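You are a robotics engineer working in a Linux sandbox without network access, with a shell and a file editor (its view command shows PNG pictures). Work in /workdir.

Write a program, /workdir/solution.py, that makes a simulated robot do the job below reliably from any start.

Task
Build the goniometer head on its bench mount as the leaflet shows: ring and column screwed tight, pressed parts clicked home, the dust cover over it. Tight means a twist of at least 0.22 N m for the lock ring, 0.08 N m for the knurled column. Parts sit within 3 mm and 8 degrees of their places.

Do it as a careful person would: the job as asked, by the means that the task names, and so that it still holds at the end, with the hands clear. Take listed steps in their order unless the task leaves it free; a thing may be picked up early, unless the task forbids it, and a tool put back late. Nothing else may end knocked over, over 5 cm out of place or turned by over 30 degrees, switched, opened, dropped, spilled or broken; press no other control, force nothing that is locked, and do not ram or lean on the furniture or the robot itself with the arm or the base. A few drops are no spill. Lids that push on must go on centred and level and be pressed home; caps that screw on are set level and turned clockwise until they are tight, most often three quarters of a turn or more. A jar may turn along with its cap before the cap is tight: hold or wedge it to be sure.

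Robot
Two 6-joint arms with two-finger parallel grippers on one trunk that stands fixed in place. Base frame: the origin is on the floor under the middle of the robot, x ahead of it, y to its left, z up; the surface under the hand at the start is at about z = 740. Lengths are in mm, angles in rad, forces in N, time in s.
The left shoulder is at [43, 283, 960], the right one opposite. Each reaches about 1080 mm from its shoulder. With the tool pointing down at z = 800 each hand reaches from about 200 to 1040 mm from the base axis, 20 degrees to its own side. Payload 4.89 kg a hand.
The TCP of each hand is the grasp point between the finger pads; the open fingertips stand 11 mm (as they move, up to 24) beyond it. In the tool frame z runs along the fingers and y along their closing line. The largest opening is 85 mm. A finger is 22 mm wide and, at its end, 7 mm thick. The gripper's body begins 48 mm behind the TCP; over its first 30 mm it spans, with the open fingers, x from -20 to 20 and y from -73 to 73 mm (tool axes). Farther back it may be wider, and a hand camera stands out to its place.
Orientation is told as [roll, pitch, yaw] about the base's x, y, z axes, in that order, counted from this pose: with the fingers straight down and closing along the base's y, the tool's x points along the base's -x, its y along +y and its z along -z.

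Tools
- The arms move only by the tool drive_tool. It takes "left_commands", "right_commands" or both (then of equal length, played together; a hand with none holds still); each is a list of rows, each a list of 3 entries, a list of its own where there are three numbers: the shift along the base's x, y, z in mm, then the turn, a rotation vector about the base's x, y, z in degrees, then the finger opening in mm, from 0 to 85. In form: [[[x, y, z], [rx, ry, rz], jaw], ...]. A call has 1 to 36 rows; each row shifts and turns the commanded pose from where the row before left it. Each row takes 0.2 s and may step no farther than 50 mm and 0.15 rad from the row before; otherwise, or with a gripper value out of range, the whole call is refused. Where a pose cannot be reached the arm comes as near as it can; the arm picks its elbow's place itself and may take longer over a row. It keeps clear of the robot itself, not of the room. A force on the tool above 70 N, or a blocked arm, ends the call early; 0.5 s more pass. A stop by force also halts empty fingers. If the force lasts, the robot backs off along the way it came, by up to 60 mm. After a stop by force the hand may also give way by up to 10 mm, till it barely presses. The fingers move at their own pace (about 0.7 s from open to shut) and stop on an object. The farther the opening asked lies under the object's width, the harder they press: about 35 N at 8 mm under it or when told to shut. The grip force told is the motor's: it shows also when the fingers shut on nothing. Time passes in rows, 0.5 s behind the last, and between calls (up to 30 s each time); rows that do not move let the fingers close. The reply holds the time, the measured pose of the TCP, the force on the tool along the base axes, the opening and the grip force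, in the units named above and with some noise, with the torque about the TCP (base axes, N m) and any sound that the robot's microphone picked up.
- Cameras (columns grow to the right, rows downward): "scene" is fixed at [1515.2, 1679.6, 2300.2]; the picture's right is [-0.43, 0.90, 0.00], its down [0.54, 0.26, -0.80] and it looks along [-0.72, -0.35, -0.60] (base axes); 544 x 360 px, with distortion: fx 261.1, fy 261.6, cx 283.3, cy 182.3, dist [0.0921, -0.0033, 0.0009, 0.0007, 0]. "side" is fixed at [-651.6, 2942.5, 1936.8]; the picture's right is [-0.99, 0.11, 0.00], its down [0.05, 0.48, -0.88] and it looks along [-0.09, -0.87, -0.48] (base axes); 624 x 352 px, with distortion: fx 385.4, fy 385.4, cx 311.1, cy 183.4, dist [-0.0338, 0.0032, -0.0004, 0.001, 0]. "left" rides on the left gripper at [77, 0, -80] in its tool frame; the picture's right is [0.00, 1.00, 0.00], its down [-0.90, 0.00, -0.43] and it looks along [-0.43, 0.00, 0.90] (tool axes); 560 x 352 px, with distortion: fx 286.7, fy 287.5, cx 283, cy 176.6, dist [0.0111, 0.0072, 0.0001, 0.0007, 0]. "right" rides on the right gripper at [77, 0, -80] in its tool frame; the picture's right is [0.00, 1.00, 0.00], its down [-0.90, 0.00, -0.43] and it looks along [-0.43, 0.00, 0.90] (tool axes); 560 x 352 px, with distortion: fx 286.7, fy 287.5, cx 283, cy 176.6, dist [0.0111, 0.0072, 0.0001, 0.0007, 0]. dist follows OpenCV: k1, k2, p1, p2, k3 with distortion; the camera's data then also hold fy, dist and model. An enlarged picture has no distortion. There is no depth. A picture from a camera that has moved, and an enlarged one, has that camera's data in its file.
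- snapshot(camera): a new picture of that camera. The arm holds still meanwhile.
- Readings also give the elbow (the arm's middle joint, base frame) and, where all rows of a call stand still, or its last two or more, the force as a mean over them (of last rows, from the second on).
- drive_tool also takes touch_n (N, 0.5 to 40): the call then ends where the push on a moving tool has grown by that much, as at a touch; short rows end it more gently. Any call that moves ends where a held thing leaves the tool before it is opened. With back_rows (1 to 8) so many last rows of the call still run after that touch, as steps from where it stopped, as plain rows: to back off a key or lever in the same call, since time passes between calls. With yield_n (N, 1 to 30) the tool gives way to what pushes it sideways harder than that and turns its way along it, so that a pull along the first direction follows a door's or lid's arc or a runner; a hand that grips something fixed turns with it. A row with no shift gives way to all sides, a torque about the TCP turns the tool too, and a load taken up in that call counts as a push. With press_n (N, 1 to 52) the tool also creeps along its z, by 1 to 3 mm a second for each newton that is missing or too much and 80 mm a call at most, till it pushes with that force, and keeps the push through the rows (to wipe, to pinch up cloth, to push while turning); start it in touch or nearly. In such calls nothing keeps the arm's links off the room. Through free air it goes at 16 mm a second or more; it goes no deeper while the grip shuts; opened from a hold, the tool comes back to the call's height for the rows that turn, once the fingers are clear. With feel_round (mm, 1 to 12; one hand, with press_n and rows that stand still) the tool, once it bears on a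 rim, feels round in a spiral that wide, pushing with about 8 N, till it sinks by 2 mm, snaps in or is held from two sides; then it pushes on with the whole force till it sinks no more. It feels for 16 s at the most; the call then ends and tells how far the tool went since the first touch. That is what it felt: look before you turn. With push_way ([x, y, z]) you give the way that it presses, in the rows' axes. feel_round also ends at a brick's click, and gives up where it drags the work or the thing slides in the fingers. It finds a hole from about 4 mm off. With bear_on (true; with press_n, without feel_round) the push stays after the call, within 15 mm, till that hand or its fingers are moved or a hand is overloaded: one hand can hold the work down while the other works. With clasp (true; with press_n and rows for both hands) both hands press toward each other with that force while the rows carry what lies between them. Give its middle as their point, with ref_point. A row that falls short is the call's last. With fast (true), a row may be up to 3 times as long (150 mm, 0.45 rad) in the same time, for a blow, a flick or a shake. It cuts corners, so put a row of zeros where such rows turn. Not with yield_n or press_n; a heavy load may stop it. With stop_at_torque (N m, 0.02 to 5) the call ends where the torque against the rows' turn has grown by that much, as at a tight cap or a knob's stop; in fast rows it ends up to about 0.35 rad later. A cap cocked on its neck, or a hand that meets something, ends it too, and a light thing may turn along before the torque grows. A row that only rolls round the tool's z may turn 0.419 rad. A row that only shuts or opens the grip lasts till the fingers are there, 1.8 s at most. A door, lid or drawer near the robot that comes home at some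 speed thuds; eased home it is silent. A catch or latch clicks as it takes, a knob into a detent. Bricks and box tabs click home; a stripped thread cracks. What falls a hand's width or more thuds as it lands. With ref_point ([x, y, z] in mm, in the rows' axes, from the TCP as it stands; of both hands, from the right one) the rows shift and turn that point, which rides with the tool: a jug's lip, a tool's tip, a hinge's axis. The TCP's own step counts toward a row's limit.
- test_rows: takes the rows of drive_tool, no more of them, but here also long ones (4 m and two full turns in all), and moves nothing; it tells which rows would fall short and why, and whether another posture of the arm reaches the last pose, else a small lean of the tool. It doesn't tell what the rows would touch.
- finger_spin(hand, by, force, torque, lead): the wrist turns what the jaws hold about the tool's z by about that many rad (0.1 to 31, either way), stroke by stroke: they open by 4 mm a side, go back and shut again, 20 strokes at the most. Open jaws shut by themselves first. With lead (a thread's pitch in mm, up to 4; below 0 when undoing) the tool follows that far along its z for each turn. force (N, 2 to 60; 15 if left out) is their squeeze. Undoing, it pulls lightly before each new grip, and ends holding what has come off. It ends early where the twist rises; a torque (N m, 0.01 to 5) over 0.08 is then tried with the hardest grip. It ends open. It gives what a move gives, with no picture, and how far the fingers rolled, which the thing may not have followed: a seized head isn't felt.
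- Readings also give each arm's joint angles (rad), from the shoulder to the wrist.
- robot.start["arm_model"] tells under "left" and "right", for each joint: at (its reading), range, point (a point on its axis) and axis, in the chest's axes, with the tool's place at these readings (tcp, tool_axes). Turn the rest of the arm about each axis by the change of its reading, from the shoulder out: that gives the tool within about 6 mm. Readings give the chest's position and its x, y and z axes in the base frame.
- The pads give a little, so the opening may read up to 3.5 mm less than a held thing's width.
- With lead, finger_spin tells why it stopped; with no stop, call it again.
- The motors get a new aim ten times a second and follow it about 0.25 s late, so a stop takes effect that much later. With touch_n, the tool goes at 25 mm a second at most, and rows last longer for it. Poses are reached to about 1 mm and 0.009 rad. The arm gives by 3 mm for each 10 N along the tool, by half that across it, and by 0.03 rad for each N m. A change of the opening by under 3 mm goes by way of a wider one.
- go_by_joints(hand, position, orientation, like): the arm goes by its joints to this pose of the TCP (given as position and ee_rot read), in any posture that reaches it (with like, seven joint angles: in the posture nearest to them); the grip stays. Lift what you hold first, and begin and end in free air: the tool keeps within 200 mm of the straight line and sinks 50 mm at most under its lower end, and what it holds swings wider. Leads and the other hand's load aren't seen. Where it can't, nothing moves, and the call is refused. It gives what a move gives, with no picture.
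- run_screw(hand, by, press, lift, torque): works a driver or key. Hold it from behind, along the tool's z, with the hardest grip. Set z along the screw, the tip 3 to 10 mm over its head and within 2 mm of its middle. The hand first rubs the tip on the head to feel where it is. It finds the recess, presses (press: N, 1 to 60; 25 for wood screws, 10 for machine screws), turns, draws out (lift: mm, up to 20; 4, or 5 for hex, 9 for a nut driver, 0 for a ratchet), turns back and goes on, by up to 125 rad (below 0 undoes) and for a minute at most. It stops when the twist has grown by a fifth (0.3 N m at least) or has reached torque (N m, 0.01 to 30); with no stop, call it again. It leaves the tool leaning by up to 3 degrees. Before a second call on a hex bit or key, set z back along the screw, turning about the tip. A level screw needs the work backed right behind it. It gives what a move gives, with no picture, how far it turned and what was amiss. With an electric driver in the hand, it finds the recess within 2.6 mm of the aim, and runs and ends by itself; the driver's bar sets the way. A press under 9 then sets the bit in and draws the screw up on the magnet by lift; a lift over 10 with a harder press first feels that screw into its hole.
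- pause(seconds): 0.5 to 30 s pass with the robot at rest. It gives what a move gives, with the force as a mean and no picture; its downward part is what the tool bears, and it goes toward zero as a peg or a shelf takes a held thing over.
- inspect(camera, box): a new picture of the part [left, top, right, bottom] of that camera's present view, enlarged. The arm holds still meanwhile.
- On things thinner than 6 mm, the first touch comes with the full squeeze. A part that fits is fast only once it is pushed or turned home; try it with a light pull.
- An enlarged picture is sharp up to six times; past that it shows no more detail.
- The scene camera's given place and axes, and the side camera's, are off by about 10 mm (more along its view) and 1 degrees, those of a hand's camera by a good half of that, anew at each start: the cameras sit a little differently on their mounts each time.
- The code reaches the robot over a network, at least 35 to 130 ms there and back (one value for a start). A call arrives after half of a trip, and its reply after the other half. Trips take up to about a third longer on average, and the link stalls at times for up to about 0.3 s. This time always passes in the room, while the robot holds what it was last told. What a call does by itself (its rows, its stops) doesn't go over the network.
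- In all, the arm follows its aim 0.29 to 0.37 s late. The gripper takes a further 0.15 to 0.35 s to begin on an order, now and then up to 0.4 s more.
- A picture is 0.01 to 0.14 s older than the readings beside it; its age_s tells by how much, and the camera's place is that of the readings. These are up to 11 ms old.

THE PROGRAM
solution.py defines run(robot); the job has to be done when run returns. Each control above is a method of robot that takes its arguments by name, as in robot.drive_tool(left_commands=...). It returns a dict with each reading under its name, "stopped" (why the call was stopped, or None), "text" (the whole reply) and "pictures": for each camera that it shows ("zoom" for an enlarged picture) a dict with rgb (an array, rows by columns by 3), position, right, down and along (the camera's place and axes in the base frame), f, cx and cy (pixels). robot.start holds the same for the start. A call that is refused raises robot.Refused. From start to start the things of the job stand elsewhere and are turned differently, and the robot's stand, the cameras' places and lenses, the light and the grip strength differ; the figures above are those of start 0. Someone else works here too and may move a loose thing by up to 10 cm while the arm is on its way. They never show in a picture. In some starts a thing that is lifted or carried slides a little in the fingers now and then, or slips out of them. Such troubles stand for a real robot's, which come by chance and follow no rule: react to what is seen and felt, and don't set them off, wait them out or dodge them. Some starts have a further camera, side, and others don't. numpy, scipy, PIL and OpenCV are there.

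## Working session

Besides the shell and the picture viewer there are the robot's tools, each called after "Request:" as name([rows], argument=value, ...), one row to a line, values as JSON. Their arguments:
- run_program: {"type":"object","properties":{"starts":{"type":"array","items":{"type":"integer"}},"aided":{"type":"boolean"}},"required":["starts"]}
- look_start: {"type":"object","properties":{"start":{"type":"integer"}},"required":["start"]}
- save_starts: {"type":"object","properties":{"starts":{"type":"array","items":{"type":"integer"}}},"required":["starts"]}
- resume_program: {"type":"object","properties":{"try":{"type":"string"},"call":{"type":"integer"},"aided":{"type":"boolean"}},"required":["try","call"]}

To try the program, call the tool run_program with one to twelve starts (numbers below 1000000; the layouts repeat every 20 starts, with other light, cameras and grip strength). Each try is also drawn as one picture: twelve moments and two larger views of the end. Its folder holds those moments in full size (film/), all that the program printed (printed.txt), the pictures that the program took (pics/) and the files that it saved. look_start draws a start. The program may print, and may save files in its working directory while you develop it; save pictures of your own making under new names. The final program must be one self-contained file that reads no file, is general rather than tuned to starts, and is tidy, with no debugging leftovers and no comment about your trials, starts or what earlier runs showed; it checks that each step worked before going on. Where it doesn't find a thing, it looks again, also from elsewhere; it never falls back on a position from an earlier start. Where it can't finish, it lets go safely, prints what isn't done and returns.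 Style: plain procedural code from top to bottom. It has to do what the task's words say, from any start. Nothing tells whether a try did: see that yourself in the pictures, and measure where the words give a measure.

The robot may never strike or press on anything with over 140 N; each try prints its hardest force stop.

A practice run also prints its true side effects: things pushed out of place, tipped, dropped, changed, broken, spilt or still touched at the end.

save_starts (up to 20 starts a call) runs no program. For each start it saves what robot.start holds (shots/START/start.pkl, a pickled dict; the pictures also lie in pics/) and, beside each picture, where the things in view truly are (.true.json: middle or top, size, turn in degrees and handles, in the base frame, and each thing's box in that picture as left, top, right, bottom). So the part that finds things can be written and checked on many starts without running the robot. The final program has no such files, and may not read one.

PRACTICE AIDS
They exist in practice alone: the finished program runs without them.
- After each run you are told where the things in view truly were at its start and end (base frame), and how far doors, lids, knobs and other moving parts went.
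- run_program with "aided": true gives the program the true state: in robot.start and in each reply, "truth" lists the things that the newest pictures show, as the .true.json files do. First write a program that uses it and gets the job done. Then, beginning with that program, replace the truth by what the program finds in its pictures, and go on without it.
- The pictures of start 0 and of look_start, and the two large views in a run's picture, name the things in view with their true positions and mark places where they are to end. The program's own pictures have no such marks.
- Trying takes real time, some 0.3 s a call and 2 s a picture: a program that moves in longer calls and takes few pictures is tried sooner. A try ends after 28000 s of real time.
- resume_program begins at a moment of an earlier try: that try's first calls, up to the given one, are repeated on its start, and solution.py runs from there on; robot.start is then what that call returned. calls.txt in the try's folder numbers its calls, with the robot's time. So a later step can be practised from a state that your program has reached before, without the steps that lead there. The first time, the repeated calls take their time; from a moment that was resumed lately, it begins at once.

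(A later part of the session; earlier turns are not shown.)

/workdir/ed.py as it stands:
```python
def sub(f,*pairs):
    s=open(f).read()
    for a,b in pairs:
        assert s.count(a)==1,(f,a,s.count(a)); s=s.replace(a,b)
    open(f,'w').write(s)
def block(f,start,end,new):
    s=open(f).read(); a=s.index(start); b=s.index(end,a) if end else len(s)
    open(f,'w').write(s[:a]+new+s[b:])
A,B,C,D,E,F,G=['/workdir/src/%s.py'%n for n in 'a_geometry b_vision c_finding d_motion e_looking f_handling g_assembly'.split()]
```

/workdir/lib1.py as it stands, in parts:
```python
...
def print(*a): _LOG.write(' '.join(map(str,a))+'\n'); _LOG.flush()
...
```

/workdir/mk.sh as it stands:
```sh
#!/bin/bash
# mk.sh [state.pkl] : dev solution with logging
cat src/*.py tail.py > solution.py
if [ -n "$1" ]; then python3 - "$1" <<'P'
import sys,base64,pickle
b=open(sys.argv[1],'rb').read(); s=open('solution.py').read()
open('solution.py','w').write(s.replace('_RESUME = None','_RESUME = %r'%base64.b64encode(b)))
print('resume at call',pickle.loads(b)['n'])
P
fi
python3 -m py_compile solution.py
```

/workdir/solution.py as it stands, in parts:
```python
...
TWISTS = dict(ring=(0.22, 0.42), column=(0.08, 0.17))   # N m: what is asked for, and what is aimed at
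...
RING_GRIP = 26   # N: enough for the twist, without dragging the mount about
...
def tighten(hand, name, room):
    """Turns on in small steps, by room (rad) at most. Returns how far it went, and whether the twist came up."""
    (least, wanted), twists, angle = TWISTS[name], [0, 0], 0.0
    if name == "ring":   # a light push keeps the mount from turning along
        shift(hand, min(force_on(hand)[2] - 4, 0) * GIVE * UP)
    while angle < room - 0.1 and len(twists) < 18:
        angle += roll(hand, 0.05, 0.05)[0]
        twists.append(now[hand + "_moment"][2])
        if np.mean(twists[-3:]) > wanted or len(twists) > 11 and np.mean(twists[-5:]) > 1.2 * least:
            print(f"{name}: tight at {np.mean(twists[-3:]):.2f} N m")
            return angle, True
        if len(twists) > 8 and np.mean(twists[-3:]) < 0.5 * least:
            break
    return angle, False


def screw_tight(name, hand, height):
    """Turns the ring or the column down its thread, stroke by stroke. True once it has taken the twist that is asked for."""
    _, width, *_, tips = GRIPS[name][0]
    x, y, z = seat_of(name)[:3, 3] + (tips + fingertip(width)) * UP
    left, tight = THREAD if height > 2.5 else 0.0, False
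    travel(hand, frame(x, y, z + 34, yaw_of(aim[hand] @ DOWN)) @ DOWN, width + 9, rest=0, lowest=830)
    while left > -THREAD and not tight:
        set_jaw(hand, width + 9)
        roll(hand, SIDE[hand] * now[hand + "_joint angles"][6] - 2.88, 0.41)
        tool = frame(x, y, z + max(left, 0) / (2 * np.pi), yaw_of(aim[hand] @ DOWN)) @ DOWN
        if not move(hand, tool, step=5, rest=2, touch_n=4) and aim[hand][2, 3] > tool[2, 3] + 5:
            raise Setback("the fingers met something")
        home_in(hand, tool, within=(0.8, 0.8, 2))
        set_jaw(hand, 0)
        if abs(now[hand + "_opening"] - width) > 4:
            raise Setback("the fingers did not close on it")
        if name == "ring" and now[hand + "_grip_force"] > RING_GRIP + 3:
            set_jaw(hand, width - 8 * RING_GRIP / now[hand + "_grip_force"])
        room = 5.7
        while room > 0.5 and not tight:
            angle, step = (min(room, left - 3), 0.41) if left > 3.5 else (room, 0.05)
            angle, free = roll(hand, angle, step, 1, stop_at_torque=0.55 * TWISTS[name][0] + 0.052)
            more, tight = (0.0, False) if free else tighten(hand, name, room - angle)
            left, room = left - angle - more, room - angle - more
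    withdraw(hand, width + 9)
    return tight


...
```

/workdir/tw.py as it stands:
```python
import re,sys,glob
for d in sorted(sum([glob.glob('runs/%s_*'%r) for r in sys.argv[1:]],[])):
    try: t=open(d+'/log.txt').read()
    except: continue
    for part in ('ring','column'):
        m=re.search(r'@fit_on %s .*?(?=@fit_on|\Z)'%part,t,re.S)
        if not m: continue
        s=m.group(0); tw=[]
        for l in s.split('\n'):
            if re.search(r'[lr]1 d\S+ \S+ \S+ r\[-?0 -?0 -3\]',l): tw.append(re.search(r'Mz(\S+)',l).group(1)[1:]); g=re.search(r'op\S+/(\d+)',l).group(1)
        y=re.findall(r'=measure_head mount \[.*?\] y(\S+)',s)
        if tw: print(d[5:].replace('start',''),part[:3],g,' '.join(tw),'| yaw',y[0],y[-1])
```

Request:
run_program(starts=[408,409,410,411,412,413,414,415])

```text
start 408: the program ran to its end; ended at 770 s after 448 calls; force stops 0; side effects: none; picture: runs/031_start408/film.png
truly, at the start (base frame, mm): lower slide middle [689.0, 94.0, 757.0], turned -93.0 degrees; upper slide middle [551.0, 266.0, 758.0], turned -17.0 degrees; orange sample pin middle [520.0, -230.0, 771.0], turned -90.0 degrees; dust cover middle [350.0, -219.0, 820.0], turned -137.0 degrees; lock ring middle [488.0, 207.0, 756.0], turned 2.0 degrees; rail plate middle [645.0, -126.0, 755.0], turned -76.0 degrees; stop pin middle [587.0, -302.0, 755.0], turned 35.0 degrees; stop pin middle [650.0, -213.0, 763.0], turned -129.0 degrees; knurled column middle [543.0, -148.0, 763.0], turned 129.0 degrees; pin cup middle [508.0, -211.0, 755.0], turned 0.0 degrees; bench mount middle [570.0, 20.0, 767.0], turned -90.0 degrees; goniometer head board middle [590.0, 20.0, 752.0], turned -90.0 degrees; goniometer head leaflet middle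 [867.0, 40.0, 873.0], turned -90.0 degrees
truly, at the end (base frame, mm): lower slide middle [566.0, 20.0, 821.0], turned -92.0 degrees; upper slide middle [569.0, 20.0, 833.0], turned 87.0 degrees; orange sample pin middle [569.0, 20.0, 880.0], turned -83.0 degrees; dust cover middle [570.0, 19.0, 840.0], turned -137.0 degrees; lock ring middle [570.0, 20.0, 782.0], turned -6.0 degrees; rail plate middle [570.0, 24.0, 811.0], turned -91.0 degrees; stop pin middle [548.0, 21.0, 832.0], turned 121.0 degrees; stop pin middle [570.0, 42.0, 820.0], turned 157.0 degrees; knurled column middle [569.0, 20.0, 850.0], turned 127.0 degrees; pin cup middle [569.0, 20.0, 866.0], turned 43.0 degrees; bench mount middle [570.0, 20.0, 767.0], turned -90.0 degrees; goniometer head board middle [590.0, 20.0, 752.0], turned -90.0 degrees; goniometer head leaflet middle [867.0, 40.0, 873.0], turned -90.0 degrees
truly, parts that move: brown carton back top flap turns from 90 (shut) to 0 (open) degrees: 0 at the start, 0 to 0 on the way, 0 at the end; brown carton front bottom flap turns from 90 (shut) to 0 (open) degrees: 0 at the start, 0 to 0 on the way, 0 at the end
ring: tight at 0.42 N m
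rail: clicked home
pin1: clicked home
pin2: clicked home
column: tight at 0.17 N m
cup: clicked home
The head is built and covered.

start 409: the program ran to its end; ended at 802 s after 484 calls; force stops 0; side effects: none; picture: runs/031_start409/film.png
truly, at the start (base frame, mm): head base middle [662.0, 151.0, 763.0], turned -112.0 degrees; lower slide middle [773.0, 147.0, 757.0], turned -140.0 degrees; upper slide middle [582.0, 327.0, 758.0], turned 125.0 degrees; orange sample pin middle [620.0, -230.0, 771.0], turned -90.0 degrees; dust cover middle [854.0, -281.0, 824.0], turned 57.0 degrees; lock ring middle [706.0, 288.0, 756.0], turned -33.0 degrees; rail plate middle [777.0, 255.0, 755.0], turned -71.0 degrees; stop pin middle [573.0, -308.0, 746.0], turned 180.0 degrees; knurled column middle [620.0, -284.0, 763.0], turned -28.0 degrees; pin cup middle [804.0, 5.0, 755.0], turned 131.0 degrees; bench mount middle [670.0, 20.0, 767.0], turned -90.0 degrees; goniometer head board middle [690.0, 20.0, 752.0], turned -90.0 degrees
truly, at the end (base frame, mm): head base middle [671.0, 20.0, 795.0], turned -92.0 degrees; lower slide middle [667.0, 20.0, 821.0], turned -92.0 degrees; upper slide middle [670.0, 20.0, 833.0], turned -92.0 degrees; orange sample pin middle [670.0, 20.0, 880.0], turned -91.0 degrees; dust cover middle [671.0, 20.0, 840.0], turned 55.0 degrees; lock ring middle [670.0, 20.0, 782.0], turned 15.0 degrees; rail plate middle [671.0, 24.0, 811.0], turned -91.0 degrees; stop pin middle [671.0, 42.0, 820.0], turned -22.0 degrees; stop pin middle [649.0, 21.0, 832.0], turned -94.0 degrees; knurled column middle [670.0, 20.0, 850.0], turned -32.0 degrees; pin cup middle [670.0, 20.0, 866.0], turned 132.0 degrees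; bench mount middle [670.0, 20.0, 767.0], turned -91.0 degrees; goniometer head board middle [690.0, 20.0, 752.0], turned -90.0 degrees; goniometer head leaflet middle [943.0, 34.0, 873.0], turned -90.0 degrees
truly, parts that move: brown carton left bottom flap turns from 90 (shut) to 0 (open) degrees: 0 at the start, 0 to 0 on the way, 0 at the end; brown carton back top flap turns from 90 (shut) to 0 (open) degrees: 0 at the start, 0 to 0 on the way, 0 at the end
ring: tight at 0.44 N m
rail: clicked home
pin1: clicked home
pin2: clicked home
column: tight at 0.18 N m
cup: clicked home
The head is built and covered.

start 410: the program ran to its end; ended at 950 s after 623 calls; force stops 0; side effects: none; picture: runs/031_start410/film.png
truly, at the start (base frame, mm): head base middle [780.0, 88.0, 763.0], turned -110.0 degrees; lower slide middle [684.0, 273.0, 757.0], turned -121.0 degrees; upper slide middle [670.0, -121.0, 758.0], turned 163.0 degrees; orange sample pin middle [620.0, -230.0, 771.0], turned -90.0 degrees; dust cover middle [536.0, -150.0, 825.0], turned 24.0 degrees; lock ring middle [520.0, 125.0, 748.0], turned -44.0 degrees; rail plate middle [544.0, 293.0, 747.0], turned -90.0 degrees; stop pin middle [760.0, 211.0, 763.0], turned -47.0 degrees; stop pin middle [679.0, -329.0, 755.0], turned -44.0 degrees; knurled column middle [579.0, -315.0, 755.0], turned 158.0 degrees; pin cup middle [725.0, -95.0, 755.0], turned -147.0 degrees; bench mount middle [670.0, 20.0, 767.0], turned -90.0 degrees; goniometer head board middle [690.0, 20.0, 752.0], turned -90.0 degrees
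truly, at the end (base frame, mm): head base middle [669.0, 20.0, 795.0], turned -91.0 degrees; lower slide middle [665.0, 20.0, 821.0], turned -91.0 degrees; upper slide middle [669.0, 20.0, 833.0], turned -92.0 degrees; orange sample pin middle [669.0, 19.0, 880.0], turned -93.0 degrees; dust cover middle [670.0, 19.0, 840.0], turned 23.0 degrees; lock ring middle [669.0, 20.0, 782.0], turned -58.0 degrees; rail plate middle [669.0, 24.0, 811.0], turned -91.0 degrees; stop pin middle [670.0, 41.0, 820.0], turned -99.0 degrees; stop pin middle [648.0, 20.0, 832.0], turned 168.0 degrees; knurled column middle [669.0, 20.0, 850.0], turned 158.0 degrees; pin cup middle [669.0, 20.0, 866.0], turned -136.0 degrees; bench mount middle [669.0, 20.0, 767.0], turned -90.0 degrees; goniometer head board middle [690.0, 20.0, 752.0], turned -90.0 degrees; goniometer head leaflet middle [950.0, -16.0, 873.0], turned -87.0 degrees
truly, parts that move: brown carton back top flap turns from 90 (shut) to 0 (open) degrees: 0 at the start, 0 to 0 on the way, 0 at the end
base: it is not where it was
ring: it has left the fingers
ring: tight at 0.25 N m
rail: clicked home
pin1: it has left the fingers
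pin1: clicked home
pin2: clicked home
column: tight at 0.18 N m
cup: clicked home
The head is built and covered.

start 411: the program ran to its end; ended at 890 s after 550 calls; force stops 0; side effects: none; picture: runs/031_start411/film.png
truly, at the start (base frame, mm): head base middle [817.0, -41.0, 763.0], turned -97.0 degrees; lower slide middle [574.0, -85.0, 757.0], turned 136.0 degrees; upper slide middle [766.0, 119.0, 758.0], turned 116.0 degrees; orange sample pin middle [620.0, -280.0, 771.0], turned -90.0 degrees; dust cover middle [705.0, -236.0, 828.0], turned 51.0 degrees; lock ring middle [728.0, 218.0, 756.0], turned -91.0 degrees; rail plate middle [815.0, 259.0, 755.0], turned 91.0 degrees; stop pin middle [782.0, -1.0, 763.0], turned 69.0 degrees; stop pin middle [511.0, -169.0, 755.0], turned -22.0 degrees; knurled column middle [598.0, -365.0, 755.0], turned -43.0 degrees; pin cup middle [522.0, 56.0, 747.0], turned -92.0 degrees; bench mount middle [670.0, -30.0, 767.0], turned -90.0 degrees; goniometer head board middle [690.0, -30.0, 752.0], turned -90.0 degrees
truly, at the end (base frame, mm): head base middle [670.0, -30.0, 795.0], turned -89.0 degrees; lower slide middle [666.0, -29.0, 821.0], turned -92.0 degrees; upper slide middle [669.0, -29.0, 833.0], turned -93.0 degrees; orange sample pin middle [669.0, -30.0, 880.0], turned -97.0 degrees; dust cover middle [670.0, -30.0, 840.0], turned 51.0 degrees; lock ring middle [670.0, -30.0, 782.0], turned -117.0 degrees; rail plate middle [670.0, -26.0, 811.0], turned -91.0 degrees; stop pin middle [670.0, -8.0, 820.0], turned -9.0 degrees; stop pin middle [648.0, -28.0, 832.0], turned -35.0 degrees; knurled column middle [669.0, -29.0, 850.0], turned -41.0 degrees; pin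 cup middle [669.0, -29.0, 866.0], turned -84.0 degrees; bench mount middle [670.0, -30.0, 767.0], turned -90.0 degrees; goniometer head board middle [690.0, -30.0, 752.0], turned -90.0 degrees; goniometer head leaflet middle [962.0, -77.0, 873.0], turned -90.0 degrees; teal t-shirt middle [429.0, 722.0, 764.0]; laundry basket middle [535.0, 725.0, 785.0], turned 0.0 degrees
truly, parts that move: brown carton left top flap turns from 90 (shut) to 0 (open) degrees: 0 at the start, 0 to 0 on the way, 0 at the end
ring: tight at 0.43 N m
rail: clicked home
lower: it has slid in the fingers
pin1: clicked home
pin2: clicked home
column: tight at 0.23 N m
cup: it is not where it was
cup: clicked home
The head is built and covered.

start 412: the program ran to its end; ended at 774 s after 448 calls; force stops 0; side effects: none; picture: runs/031_start412/film.png
truly, at the start (base frame, mm): head base middle [707.0, 309.0, 763.0], turned 43.0 degrees; lower slide middle [379.0, 244.0, 749.0], turned 29.0 degrees; upper slide middle [466.0, 104.0, 750.0], turned -48.0 degrees; orange sample pin middle [570.0, -230.0, 771.0], turned -90.0 degrees; dust cover middle [426.0, -95.0, 820.0], turned 126.0 degrees; lock ring middle [549.0, 117.0, 756.0], turned 104.0 degrees; rail plate middle [464.0, 0.0, 747.0], turned 162.0 degrees; stop pin middle [635.0, 159.0, 763.0], turned -36.0 degrees; knurled column middle [637.0, 220.0, 763.0], turned 102.0 degrees; pin cup middle [589.0, -315.0, 747.0], turned 100.0 degrees; bench mount middle [620.0, 20.0, 767.0], turned -90.0 degrees; goniometer head board middle [640.0, 20.0, 752.0], turned -90.0 degrees; goniometer head leaflet middle [910.0, 16.0, 873.0], turned -91.0 degrees
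truly, at the end (base frame, mm): head base middle [620.0, 20.0, 795.0], turned -93.0 degrees; lower slide middle [616.0, 20.0, 821.0], turned -92.0 degrees; upper slide middle [620.0, 20.0, 833.0], turned 87.0 degrees; orange sample pin middle [620.0, 20.0, 880.0], turned -88.0 degrees; dust cover middle [619.0, 19.0, 840.0], turned 125.0 degrees; lock ring middle [620.0, 20.0, 782.0], turned 43.0 degrees; rail plate middle [620.0, 24.0, 811.0], turned -90.0 degrees; stop pin middle [599.0, 21.0, 832.0], turned -12.0 degrees; stop pin middle [620.0, 41.0, 820.0], turned -111.0 degrees; knurled column middle [620.0, 20.0, 850.0], turned 107.0 degrees; pin cup middle [620.0, 20.0, 866.0], turned 61.0 degrees; bench mount middle [620.0, 20.0, 767.0], turned -90.0 degrees; goniometer head board middle [640.0, 20.0, 752.0], turned -90.0 degrees; goniometer head leaflet middle [910.0, 16.0, 873.0], turned -91.0 degrees
truly, parts that move: brown carton back top flap turns from 90 (shut) to 0 (open) degrees: 0 at the start, 0 to 0 on the way, 0 at the end; brown carton front top flap turns from 90 (shut) to 0 (open) degrees: 0 at the start, 0 to 0 on the way, 0 at the end; brown carton left top flap turns from 90 (shut) to 0 (open) degrees: 0 at the start, 0 to 0 on the way, 0 at the end
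ring: tight at 0.37 N m
rail: clicked home
pin1: clicked home
pin2: clicked home
column: tight at 0.20 N m
cup: clicked home
The head is built and covered.

start 413: the program ran to its end; ended at 875 s after 535 calls; force stops 0; side effects: none; picture: runs/031_start413/film.png
truly, at the start (base frame, mm): head base middle [713.0, 82.0, 763.0], turned 105.0 degrees; lower slide middle [498.0, 267.0, 755.0], turned -151.0 degrees; upper slide middle [684.0, -97.0, 758.0], turned 156.0 degrees; orange sample pin middle [570.0, -230.0, 771.0], turned -90.0 degrees; dust cover middle [694.0, -350.0, 820.0], turned 52.0 degrees; lock ring middle [649.0, 187.0, 756.0], turned -20.0 degrees; rail plate middle [503.0, -84.0, 754.0], turned -11.0 degrees; stop pin middle [475.0, -228.0, 755.0], turned -33.0 degrees; stop pin middle [625.0, -135.0, 763.0], turned -156.0 degrees; knurled column middle [768.0, -240.0, 763.0], turned 27.0 degrees; pin cup middle [499.0, -191.0, 747.0], turned 52.0 degrees; bench mount middle [620.0, 20.0, 767.0], turned -90.0 degrees; goniometer head board middle [640.0, 20.0, 752.0], turned -90.0 degrees; goniometer head leaflet middle [900.0, 50.0, 873.0], turned -90.0 degrees
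truly, at the end (base frame, mm): head base middle [620.0, 20.0, 795.0], turned -92.0 degrees; lower slide middle [616.0, 20.0, 821.0], turned -93.0 degrees; upper slide middle [620.0, 20.0, 833.0], turned -94.0 degrees; orange sample pin middle [619.0, 19.0, 880.0], turned -91.0 degrees; dust cover middle [620.0, 19.0, 840.0], turned 51.0 degrees; lock ring middle [620.0, 20.0, 782.0], turned -38.0 degrees; rail plate middle [620.0, 24.0, 811.0], turned -91.0 degrees; stop pin middle [621.0, 41.0, 820.0], turned -104.0 degrees; stop pin middle [599.0, 21.0, 832.0], turned -161.0 degrees; knurled column middle [620.0, 20.0, 850.0], turned 23.0 degrees; pin cup middle [620.0, 20.0, 866.0], turned 57.0 degrees; bench mount middle [620.0, 20.0, 767.0], turned -91.0 degrees; goniometer head board middle [640.0, 20.0, 752.0], turned -90.0 degrees; goniometer head leaflet middle [900.0, 50.0, 873.0], turned -90.0 degrees
truly, parts that move: brown carton back top flap turns from 90 (shut) to 0 (open) degrees: 0 at the start, 0 to 0 on the way, 0 at the end
ring: tight at 0.45 N m
rail: clicked home
pin1: clicked home
pin2: clicked home
column: tight at 0.21 N m
cup: it is not where it was
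cup: clicked home
The head is built and covered.

start 414: the program ran to its end; ended at 896 s after 558 calls; force stops 0; side effects: none; picture: runs/031_start414/film.png
truly, at the start (base frame, mm): head base middle [742.0, 12.0, 763.0], turned 6.0 degrees; lower slide middle [755.0, 237.0, 756.0], turned 113.0 degrees; upper slide middle [604.0, 14.0, 758.0], turned 95.0 degrees; orange sample pin middle [570.0, -330.0, 771.0], turned -90.0 degrees; dust cover middle [786.0, -342.0, 826.0], turned 179.0 degrees; lock ring middle [528.0, 102.0, 756.0], turned -1.0 degrees; rail plate middle [504.0, -260.0, 753.0], turned 97.0 degrees; stop pin middle [581.0, -232.0, 763.0], turned 126.0 degrees; stop pin middle [539.0, -109.0, 763.0], turned -117.0 degrees; knurled column middle [792.0, -217.0, 751.0], turned 95.0 degrees; pin cup middle [690.0, -283.0, 755.0], turned 65.0 degrees; bench mount middle [620.0, -80.0, 767.0], turned -90.0 degrees; goniometer head board middle [640.0, -80.0, 752.0], turned -90.0 degrees; goniometer head leaflet middle [900.0, -80.0, 873.0], turned -90.0 degrees
truly, at the end (base frame, mm): head base middle [620.0, -80.0, 795.0], turned -89.0 degrees; lower slide middle [617.0, -80.0, 821.0], turned -91.0 degrees; upper slide middle [620.0, -80.0, 833.0], turned -92.0 degrees; orange sample pin middle [620.0, -79.0, 880.0], turned -84.0 degrees; dust cover middle [620.0, -81.0, 840.0], turned 178.0 degrees; lock ring middle [620.0, -80.0, 782.0], turned -24.0 degrees; rail plate middle [621.0, -76.0, 811.0], turned -91.0 degrees; stop pin middle [621.0, -59.0, 820.0], turned 49.0 degrees; stop pin middle [599.0, -79.0, 832.0], turned -95.0 degrees; knurled column middle [620.0, -80.0, 850.0], turned 111.0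 degrees; pin cup middle [620.0, -80.0, 866.0], turned 59.0 degrees; bench mount middle [620.0, -80.0, 767.0], turned -91.0 degrees; goniometer head board middle [640.0, -80.0, 752.0], turned -90.0 degrees; goniometer head leaflet middle [900.0, -80.0, 873.0], turned -90.0 degrees; teal t-shirt middle [378.0, 672.0, 764.0]; laundry basket middle [485.0, 675.0, 785.0], turned 0.0 degrees
truly, parts that move: brown carton left bottom flap turns from 90 (shut) to 0 (open) degrees: 0 at the start, 0 to 0 on the way, 0 at the end; brown carton left wall turns from 90 (shut) to 0 (open) degrees: 2 at the start, 2 to 2 on the way, 2 at the end
ring: tight at 0.43 N m
rail: clicked home
lower: it is not where it was
pin1: clicked home
pin2: clicked home
column: tight at 0.18 N m
cup: clicked home
The head is built and covered.

start 415: the program ran to its end; ended at 899 s after 515 calls; force stops 0; side effects: none; picture: runs/031_start415/film.png
truly, at the start (base frame, mm): head base middle [577.0, 141.0, 763.0], turned 23.0 degrees; lower slide middle [710.0, -26.0, 757.0], turned 38.0 degrees; upper slide middle [468.0, 37.0, 758.0], turned 9.0 degrees; orange sample pin middle [520.0, -330.0, 771.0], turned -90.0 degrees; dust cover middle [698.0, -291.0, 828.0], turned -91.0 degrees; lock ring middle [443.0, 200.0, 753.0], turned 140.0 degrees; rail plate middle [615.0, -230.0, 755.0], turned 3.0 degrees; stop pin middle [627.0, -348.0, 763.0], turned -44.0 degrees; stop pin middle [451.0, -237.0, 755.0], turned 8.0 degrees; knurled column middle [690.0, -212.0, 763.0], turned -83.0 degrees; pin cup middle [528.0, -268.0, 755.0], turned 125.0 degrees; bench mount middle [570.0, -80.0, 767.0], turned -90.0 degrees; goniometer head board middle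 [590.0, -80.0, 752.0], turned -90.0 degrees; goniometer head leaflet middle [850.0, 32.0, 873.0], turned -90.0 degrees
truly, at the end (base frame, mm): head base middle [570.0, -80.0, 795.0], turned -90.0 degrees; lower slide middle [566.0, -80.0, 821.0], turned -92.0 degrees; upper slide middle [570.0, -80.0, 833.0], turned 87.0 degrees; orange sample pin middle [570.0, -80.0, 880.0], turned -94.0 degrees; dust cover middle [570.0, -81.0, 840.0], turned -91.0 degrees; lock ring middle [570.0, -80.0, 782.0], turned 130.0 degrees; rail plate middle [570.0, -76.0, 811.0], turned -91.0 degrees; stop pin middle [571.0, -59.0, 820.0], turned -104.0 degrees; stop pin middle [549.0, -79.0, 832.0], turned 3.0 degrees; knurled column middle [570.0, -80.0, 850.0], turned -25.0 degrees; pin cup middle [570.0, -80.0, 866.0], turned 131.0 degrees; bench mount middle [570.0, -80.0, 767.0], turned -91.0 degrees; goniometer head board middle [590.0, -80.0, 752.0], turned -90.0 degrees; goniometer head leaflet middle [850.0, 32.0, 873.0], turned -90.0 degrees; laundry basket middle [435.0, 675.0, 785.0], turned 0.0 degrees; teal t-shirt middle [329.0, 672.0, 764.0]
truly, parts that move: brown carton back bottom flap turns from 90 (shut) to 0 (open) degrees: 0 at the start, 0 to 0 on the way, 0 at the end; brown carton back wall turns from 90 (shut) to 0 (open) degrees: 178 at the start, 178 to 178 on the way, 178 at the end
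ring: tight at 0.25 N m
rail: clicked home
pin1: clicked home
upper: it has left the fingers
pin2: clicked home
column: tight at 0.19 N m
cup: clicked home
The head is built and covered.
```

```bash
cd /workdir; python3 tw.py 019 020 021 022 023 024 025 026 | grep ' rin ' | cut -c1-150; grep -l finger_spin runs/*/solution.py | tr '\n' ' '; grep -l finger_spin *.py | tr '\n' ' '; for r in 410 415; do python3 - $r <<'E'
import sys
L=[l.split() for l in open(f'/workdir/runs/031_start{sys.argv[1]}/calls.txt') if l[0].isdigit()]
ins=[int(l[0]) for l in L if l[-1]=='inspect']
print(sys.argv[1],[(a,b) for a,b in zip(ins,ins[1:]) if b-a>35])
E
done
```

```text
019_244 rin 38 .16 .30 .34 .32 .35 | yaw -0.1 -0.4
019_245 rin 33 .17 .19 .22 .34 .39 .48 | yaw 0.0 -0.5
019_248 rin 41 .06 .17 .30 .31 .25 .41 .47 | yaw 0.0 -1.8
019_250 rin 20 .28 .30 .27 .41 .40 | yaw -0.1 -0.4
019_251 rin 41 .23 .09 .23 .17 .34 .37 .31 | yaw -0.1 -8.6
019_253 rin 30 .21 .19 .35 .28 .19 .29 .42 .47 | yaw -0.1 -0.6
019_255 rin 41 .26 .11 .17 .26 .34 .35 .52 | yaw -0.2 -1.0
022_262 rin 30 .21 .25 .29 .34 .38 .40 .48 .55 | yaw -0.0 -0.4
022_264 rin 22 .27 .23 .31 .38 .44 .45 | yaw -0.1 -0.3
022_267 rin 24 .15 .19 .25 .40 .42 .44 .48 | yaw -0.1 -0.3
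022_268 rin 43 .24 .23 .10 .41 .22 .41 .52 .41 | yaw -0.2 -2.1
022_271 rin 34 .04 .16 .33 .30 .23 .34 .41 .09 .13 .27 .10 .17 .11 .37 .35 .45 | yaw -0.0 2.3
022_272 rin 41 .25 .16 .31 .27 .39 .39 .44 .49 | yaw -0.0 -0.4
022_273 rin 40 .22 .15 .37 .33 .47 .45 .20 .45 .51 .59 | yaw -0.1 -1.1
024_251 rin 26 .25 .29 .30 .35 .21 .21 .41 .48 .45 | yaw -0.1 -0.3
024_261 rin 23 .26 .30 .31 .39 .47 .51 | yaw -0.1 -0.4
024_272 rin 40 .23 .28 .27 .37 .45 .42 .48 | yaw -0.1 -0.5
024_300 rin 18 .16 .23 .25 .36 .40 .33 .35 .25 .12 .28 | yaw -0.2 -0.3
024_305 rin 36 .22 .10 .29 .40 .43 .41 .59 | yaw -0.1 -0.5
024_315 rin 19 .24 .29 .32 .31 .35 .28 .23 .17 .19 .35 .45 | yaw 0.0 -0.3
024_318 rin 27 .15 .33 .29 .41 .44 .53 | yaw 0.0 -0.3
025_310 rin 24 .21 .31 .32 .38 .40 .41 .42 .33 .29 .17 | yaw 0.0 -0.2
026_322 rin 20 .23 .26 .33 .40 .26 .19 .19 .36 .45 .49 | yaw -0.0 -0.1
026_323 rin 22 .19 .22 .27 .36 .45 .48 | yaw -0.1 -0.4
026_326 rin 22 .22 .32 .36 .37 .43 .39 .33 .34 .15 .19 | yaw -0.1 -0.2
026_327 rin 18 .24 .30 .28 .38 .44 .40 .33 .29 .19 .31 | yaw 0.0 -0.2
026_329 rin 27 .22 .27 .29 .33 .44 .37 .20 .16 .33 .48 | yaw -0.1 -0.5
026_334 rin 19 .27 .28 .34 .31 .24 .23 .40 .43 .47 | yaw -0.1 -0.6
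026_336 rin 19 .23 .29 .35 .33 .22 .15 .16 .33 .40 .48 | yaw -0.1 -0.4
026_337 rin 23 .23 .15 .14 .27 .33 .37 .37 .45 .40 .36 | yaw -0.1 -0.7
runs/008_start19/solution.py runs/009_start19/solution.py runs/011_start39/solution.py runs/011_start59/solution.py runs/011_start79/solution.py 410 [(177, 228), (506, 544)]
415 [(99, 148), (404, 442)]
```

```bash
cd /workdir; grep -il crack runs/*/log.txt | head -3; grep -oh 'heard:[^|]*' runs/02[2-6]*/log.txt | sed 's/[0-9.]\+/N/g' | cut -c1-60 | sort | uniq -c | sort -rn | head; rm -rf runs/031_*/pics; ./mk.sh; cat >> solution.py <<'E'

_fo3 = fit_on
def fit_on(name):
    return name in ('base', 'ring') and _fo3(name)
E
```

```text
     72 heard: snap
      3 heard: thud 
      2 heard: thud
```

Request:
run_program(starts=[410,415], aided=true)

```text
start 410: the program ran to its end; ended at 295 s after 185 calls; force stops 0; side effects: none; picture: runs/032_start410/film.png
truly, at the start (base frame, mm): head base middle [780.0, 88.0, 763.0], turned -110.0 degrees; lower slide middle [684.0, 273.0, 757.0], turned -121.0 degrees; upper slide middle [670.0, -121.0, 758.0], turned 163.0 degrees; orange sample pin middle [620.0, -230.0, 771.0], turned -90.0 degrees; dust cover middle [536.0, -150.0, 825.0], turned 24.0 degrees; lock ring middle [520.0, 125.0, 748.0], turned -44.0 degrees; rail plate middle [544.0, 293.0, 747.0], turned -90.0 degrees; stop pin middle [760.0, 211.0, 763.0], turned -47.0 degrees; stop pin middle [679.0, -329.0, 755.0], turned -44.0 degrees; knurled column middle [579.0, -315.0, 755.0], turned 158.0 degrees; pin cup middle [725.0, -95.0, 755.0], turned -147.0 degrees; bench mount middle [670.0, 20.0, 767.0], turned -90.0 degrees; goniometer head board middle [690.0, 20.0, 752.0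], turned -90.0 degrees
truly, at the end (base frame, mm): head base middle [669.0, 20.0, 795.0], turned -92.0 degrees; lower slide middle [684.0, 273.0, 757.0], turned -121.0 degrees; upper slide middle [670.0, -121.0, 758.0], turned 163.0 degrees; orange sample pin middle [620.0, -230.0, 771.0], turned -90.0 degrees; dust cover middle [536.0, -150.0, 825.0], turned 24.0 degrees; lock ring middle [669.0, 20.0, 782.0], turned -65.0 degrees; rail plate middle [544.0, 293.0, 747.0], turned -90.0 degrees; stop pin middle [760.0, 211.0, 763.0], turned -47.0 degrees; stop pin middle [679.0, -329.0, 755.0], turned -44.0 degrees; knurled column middle [579.0, -315.0, 755.0], turned 158.0 degrees; pin cup middle [725.0, -95.0, 755.0], turned -147.0 degrees; bench mount middle [669.0, 20.0, 767.0], turned -91.0 degrees; goniometer head board middle [690.0, 20.0, 752.0], turned -90.0 degrees; goniometer head leaflet middle [950.0, -16.0, 873.0], turned -87.0 degrees
truly, parts that move: brown carton back top flap turns from 90 (shut) to 0 (open) degrees: 0 at the start, 0 to 0 on the way, 0 at the end
ring: tight at 0.31 N m
Not done: rail, lower, pin1, upper, pin2, column, cup, sample, cover

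start 415: the program ran to its end; ended at 281 s after 154 calls; force stops 0; side effects: none; picture: runs/032_start415/film.png
truly, at the start (base frame, mm): head base middle [577.0, 141.0, 763.0], turned 23.0 degrees; lower slide middle [710.0, -26.0, 757.0], turned 38.0 degrees; upper slide middle [468.0, 37.0, 758.0], turned 9.0 degrees; orange sample pin middle [520.0, -330.0, 771.0], turned -90.0 degrees; dust cover middle [698.0, -291.0, 828.0], turned -91.0 degrees; lock ring middle [443.0, 200.0, 753.0], turned 140.0 degrees; rail plate middle [615.0, -230.0, 755.0], turned 3.0 degrees; stop pin middle [627.0, -348.0, 763.0], turned -44.0 degrees; stop pin middle [451.0, -237.0, 755.0], turned 8.0 degrees; knurled column middle [690.0, -212.0, 763.0], turned -83.0 degrees; pin cup middle [528.0, -268.0, 755.0], turned 125.0 degrees; bench mount middle [570.0, -80.0, 767.0], turned -90.0 degrees; goniometer head board middle [590.0, -80.0, 752.0], turned -90.0 degrees; goniometer head leaflet middle [850.0, 32.0, 873.0], turned -90.0 degrees
truly, at the end (base frame, mm): head base middle [569.0, -80.0, 795.0], turned -89.0 degrees; lower slide middle [710.0, -26.0, 757.0], turned 38.0 degrees; upper slide middle [468.0, 37.0, 758.0], turned 9.0 degrees; orange sample pin middle [520.0, -330.0, 771.0], turned -90.0 degrees; dust cover middle [698.0, -291.0, 828.0], turned -91.0 degrees; lock ring middle [569.0, -80.0, 782.0], turned 125.0 degrees; rail plate middle [615.0, -230.0, 755.0], turned 3.0 degrees; stop pin middle [627.0, -348.0, 763.0], turned -44.0 degrees; stop pin middle [451.0, -237.0, 755.0], turned 8.0 degrees; knurled column middle [690.0, -212.0, 763.0], turned -83.0 degrees; pin cup middle [528.0, -268.0, 755.0], turned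 125.0 degrees; bench mount middle [569.0, -80.0, 767.0], turned -90.0 degrees; goniometer head board middle [590.0, -80.0, 752.0], turned -90.0 degrees; goniometer head leaflet middle [850.0, 32.0, 873.0], turned -90.0 degrees
truly, parts that move: brown carton back bottom flap turns from 90 (shut) to 0 (open) degrees: 0 at the start, 0 to 0 on the way, 0 at the end
ring: tight at 0.43 N m
Not done: rail, lower, pin1, upper, pin2, column, cup, sample, cover
```

```bash
cd /workdir; cat src/*.py > solution.py; python3 tw.py 032; for r in 410 415; do grep -B16 -m1 '=screw_tight' runs/032_start$r/log.txt | cut -c1-140; done
```

```text
032_410 rin 18 .24 .29 .35 .44 .37 .31 .23 .12 .24 .30 .23 .25 .17 .15 .25 .35 .30 .25 .22 .13 .22 .31 .34 .20 .15 .13 .29 .42 .29 .23 | yaw -0.2 -1.2
032_415 rin 20 .22 .31 .32 .22 .15 .28 .37 .42 .49 | yaw -0.1 0.2
  #165 t276 l1 d[0.0 0.0 0.0] r[0 0 -3] j43  > [669.3 19.9 799.1]  F[0.0 1.0 4.2] Mz0.30 op49.5/19 
  #166 t276 l1 d[0.0 0.0 0.0] r[0 0 -3] j43  > [669.4 19.9 798.7]  F[-0.9 0.1 1.9] Mz0.25 op50.1/19 
  #167 t277 l1 d[0.0 0.0 0.0] r[0 0 -3] j43  > [669.4 20.0 798.3]  F[0.4 -0.7 2.3] Mz0.22 op50.1/20 
  #168 t278 l1 d[0.0 0.0 0.0] r[0 0 -3] j43  > [669.3 20.1 798.0]  F[-0.5 0.9 3.3] Mz0.13 op50.1/19 
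  #169 t279 l1 d[0.0 0.0 0.0] r[0 0 -3] j43  > [669.8 19.3 798.1]  F[1.3 -0.8 2.9] Mz0.22 op49.3/18 
  #170 t280 l1 d[0.0 0.0 0.0] r[0 0 -3] j43  > [669.6 19.6 797.9]  F[1.4 -1.4 2.8] Mz0.31 op49.3/20 
  #171 t281 l1 d[0.0 0.0 0.0] r[0 0 -3] j43  > [669.2 20.3 797.9]  F[2.1 1.7 2.7] Mz0.34 op50.1/20 
  #172 t282 l1 d[0.0 0.0 0.0] r[0 0 -3] j43  > [669.5 19.4 797.7]  F[1.7 0.6 0.8] Mz0.20 op50.1/20 
  #173 t282 l1 d[0.0 0.0 0.0] r[0 0 -3] j43  > [669.5 19.5 797.7]  F[0.1 0.9 0.9] Mz0.15 op50.1/20 
  #174 t283 l1 d[0.0 0.0 0.0] r[0 0 -3] j43  > [669.4 19.5 797.8]  F[0.0 -0.1 -0.1] Mz0.13 op49.3/19 
  #175 t284 l1 d[0.0 0.0 0.0] r[0 0 -3] j43  > [669.4 19.7 797.8]  F[-1.0 0.4 0.8] Mz0.29 op49.3/18 
  #176 t285 l1 d[0.0 0.0 0.0] r[0 0 -3] j43  > [669.4 19.7 797.8]  F[-1.2 -0.9 -0.5] Mz0.42 op50.1/19 
  #177 t286 l1 d[0.0 0.0 0.0] r[0 0 -3] j43  > [669.4 19.8 797.8]  F[-0.4 -0.7 -0.6] Mz0.29 op50.1/20 
  #178 t287 l1 d[0.0 0.0 0.0] r[0 0 -3] j43  > [669.3 20.2 797.6]  F[-0.3 1.8 0.6] Mz0.23 op50.1/18 
  #179 t288 l1 d[0.0 0.0 0.0] r[0 0 -0] j59  > [669.3 20.2 797.6]  F[-0.1 0.1 -0.1] Mz-0.01 op59.5/0 
  #180 t290 l5 d[-0.0 -0.1 24.0] r[0 0 -0] j59  > [669.6 19.1 821.7]  F[0.7 -0.4 0.2] Mz0.00 op59.5/0 
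 =screw_tight True cpu0
  #134 t248 l1 d[0.0 0.0 0.0] r[0 0 -0] j0  > [569.4 -79.6 800.2]  F[-1.3 0.8 3.4] Mz0.01 op50.0/41 
  #135 t250 l1 d[0.0 0.0 0.0] r[0 0 -0] j45  > [569.3 -79.6 800.1]  F[-0.1 -0.1 0.4] Mz-0.01 op50.0/21 
  #136 t258 l36 d[0.0 0.0 -0.3] r[0 0 -103] j45 stop_at_torque=0.17300000000000001 > [569.6 -79.7 799.8]  F[4.4 -0.5 -0.7] Mz-0.01 op50.0/21
  #137 t262 l36 d[0.0 0.0 -0.3] r[0 0 -103] j45 stop_at_torque=0.17300000000000001 > [569.4 -79.9 799.7]  F[1.4 0.3 0.8] Mz-0.21 op50.0/21 s
  #138 t263 l1 d[0.0 0.0 -1.3] r[0 -0 -0] j45  > [569.5 -79.9 799.7]  F[0.6 0.0 2.4] Mz-0.12 op50.0/21 
  #139 t264 l1 d[0.0 0.0 0.0] r[0 -0 -3] j45  > [569.5 -79.9 799.7]  F[1.6 0.2 2.3] Mz0.22 op50.0/21 
  #140 t265 l1 d[0.0 0.0 0.0] r[0 -0 -3] j45  > [569.4 -79.9 799.7]  F[0.1 0.0 3.8] Mz0.31 op50.0/21 
  #141 t266 l1 d[0.0 0.0 0.0] r[0 -0 -3] j45  > [569.4 -79.8 799.5]  F[0.4 0.1 2.4] Mz0.32 op50.0/21 
  #142 t267 l1 d[0.0 0.0 0.0] r[0 -0 -3] j45  > [569.4 -79.8 799.2]  F[0.0 -0.6 1.6] Mz0.22 op50.0/21 
  #143 t268 l1 d[0.0 0.0 0.0] r[0 -0 -3] j45  > [569.4 -79.8 799.0]  F[0.1 -0.8 2.5] Mz0.15 op49.9/20 
  #144 t269 l1 d[0.0 0.0 0.0] r[0 -0 -3] j45  > [569.6 -79.8 798.7]  F[-0.2 -0.1 2.5] Mz0.28 op49.9/20 
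  #145 t270 l1 d[0.0 0.0 0.0] r[0 -0 -3] j45  > [569.6 -79.8 798.7]  F[-0.8 0.2 1.2] Mz0.37 op49.9/19 
  #146 t271 l1 d[0.0 0.0 0.0] r[0 -0 -3] j45  > [569.6 -79.8 798.6]  F[0.3 -0.5 -0.4] Mz0.42 op49.9/19 
  #147 t272 l1 d[0.0 0.0 0.0] r[0 -0 -3] j45  > [569.6 -79.9 798.6]  F[0.0 0.2 0.4] Mz0.49 op49.9/20 
  #148 t273 l1 d[0.0 0.0 0.0] r[0 -0 -0] j59  > [569.6 -79.9 798.6]  F[-1.0 -0.1 -0.2] Mz-0.01 op59.1/0 
  #149 t275 l5 d[-0.1 0.0 24.0] r[0 -0 -0] j59  > [569.8 -79.8 822.8]  F[-0.4 0.0 0.2] Mz-0.02 op59.1/0 
 =screw_tight True cpu0
```

```bash
cd /workdir; export OMP_NUM_THREADS=1 OPENBLAS_NUM_THREADS=1; python3 - <<'E'
exec(open('/workdir/ed.py').read())
sub(G,("""        if np.mean(twists[-3:]) > wanted or len(twists) > 11 and np.mean(twists[-5:]) > 1.2 * least:
            print(f"{name}: tight at {np.mean(twists[-3:]):.2f} N m")
""","""        highest = max(highest, np.mean(twists[-3:]))
        if highest > (wanted if len(twists) < 12 else 1.4 * least):   # a weak grip slides before the aim is reached
            print(f"{name}: tight at {highest:.2f} N m")
"""),("(least, wanted), twists, angle = TWISTS[name], [0, 0], 0.0","(least, wanted), twists, highest, angle = TWISTS[name], [0, 0], 0.0, 0.0"),
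("width - 8 * RING_GRIP","width - 10 * RING_GRIP"))
E
./mk.sh; timeout 560 python3 smoke.py 19 | tail -3; cat src/*.py > solution.py; python3 -m py_compile solution.py; rm -rf runs/032_*/pics src_bak7; cp -r src src_bak7
```

```text
column: tight at 0.18 N m
cup: pressed home, with no click heard
The head is built and covered.
```

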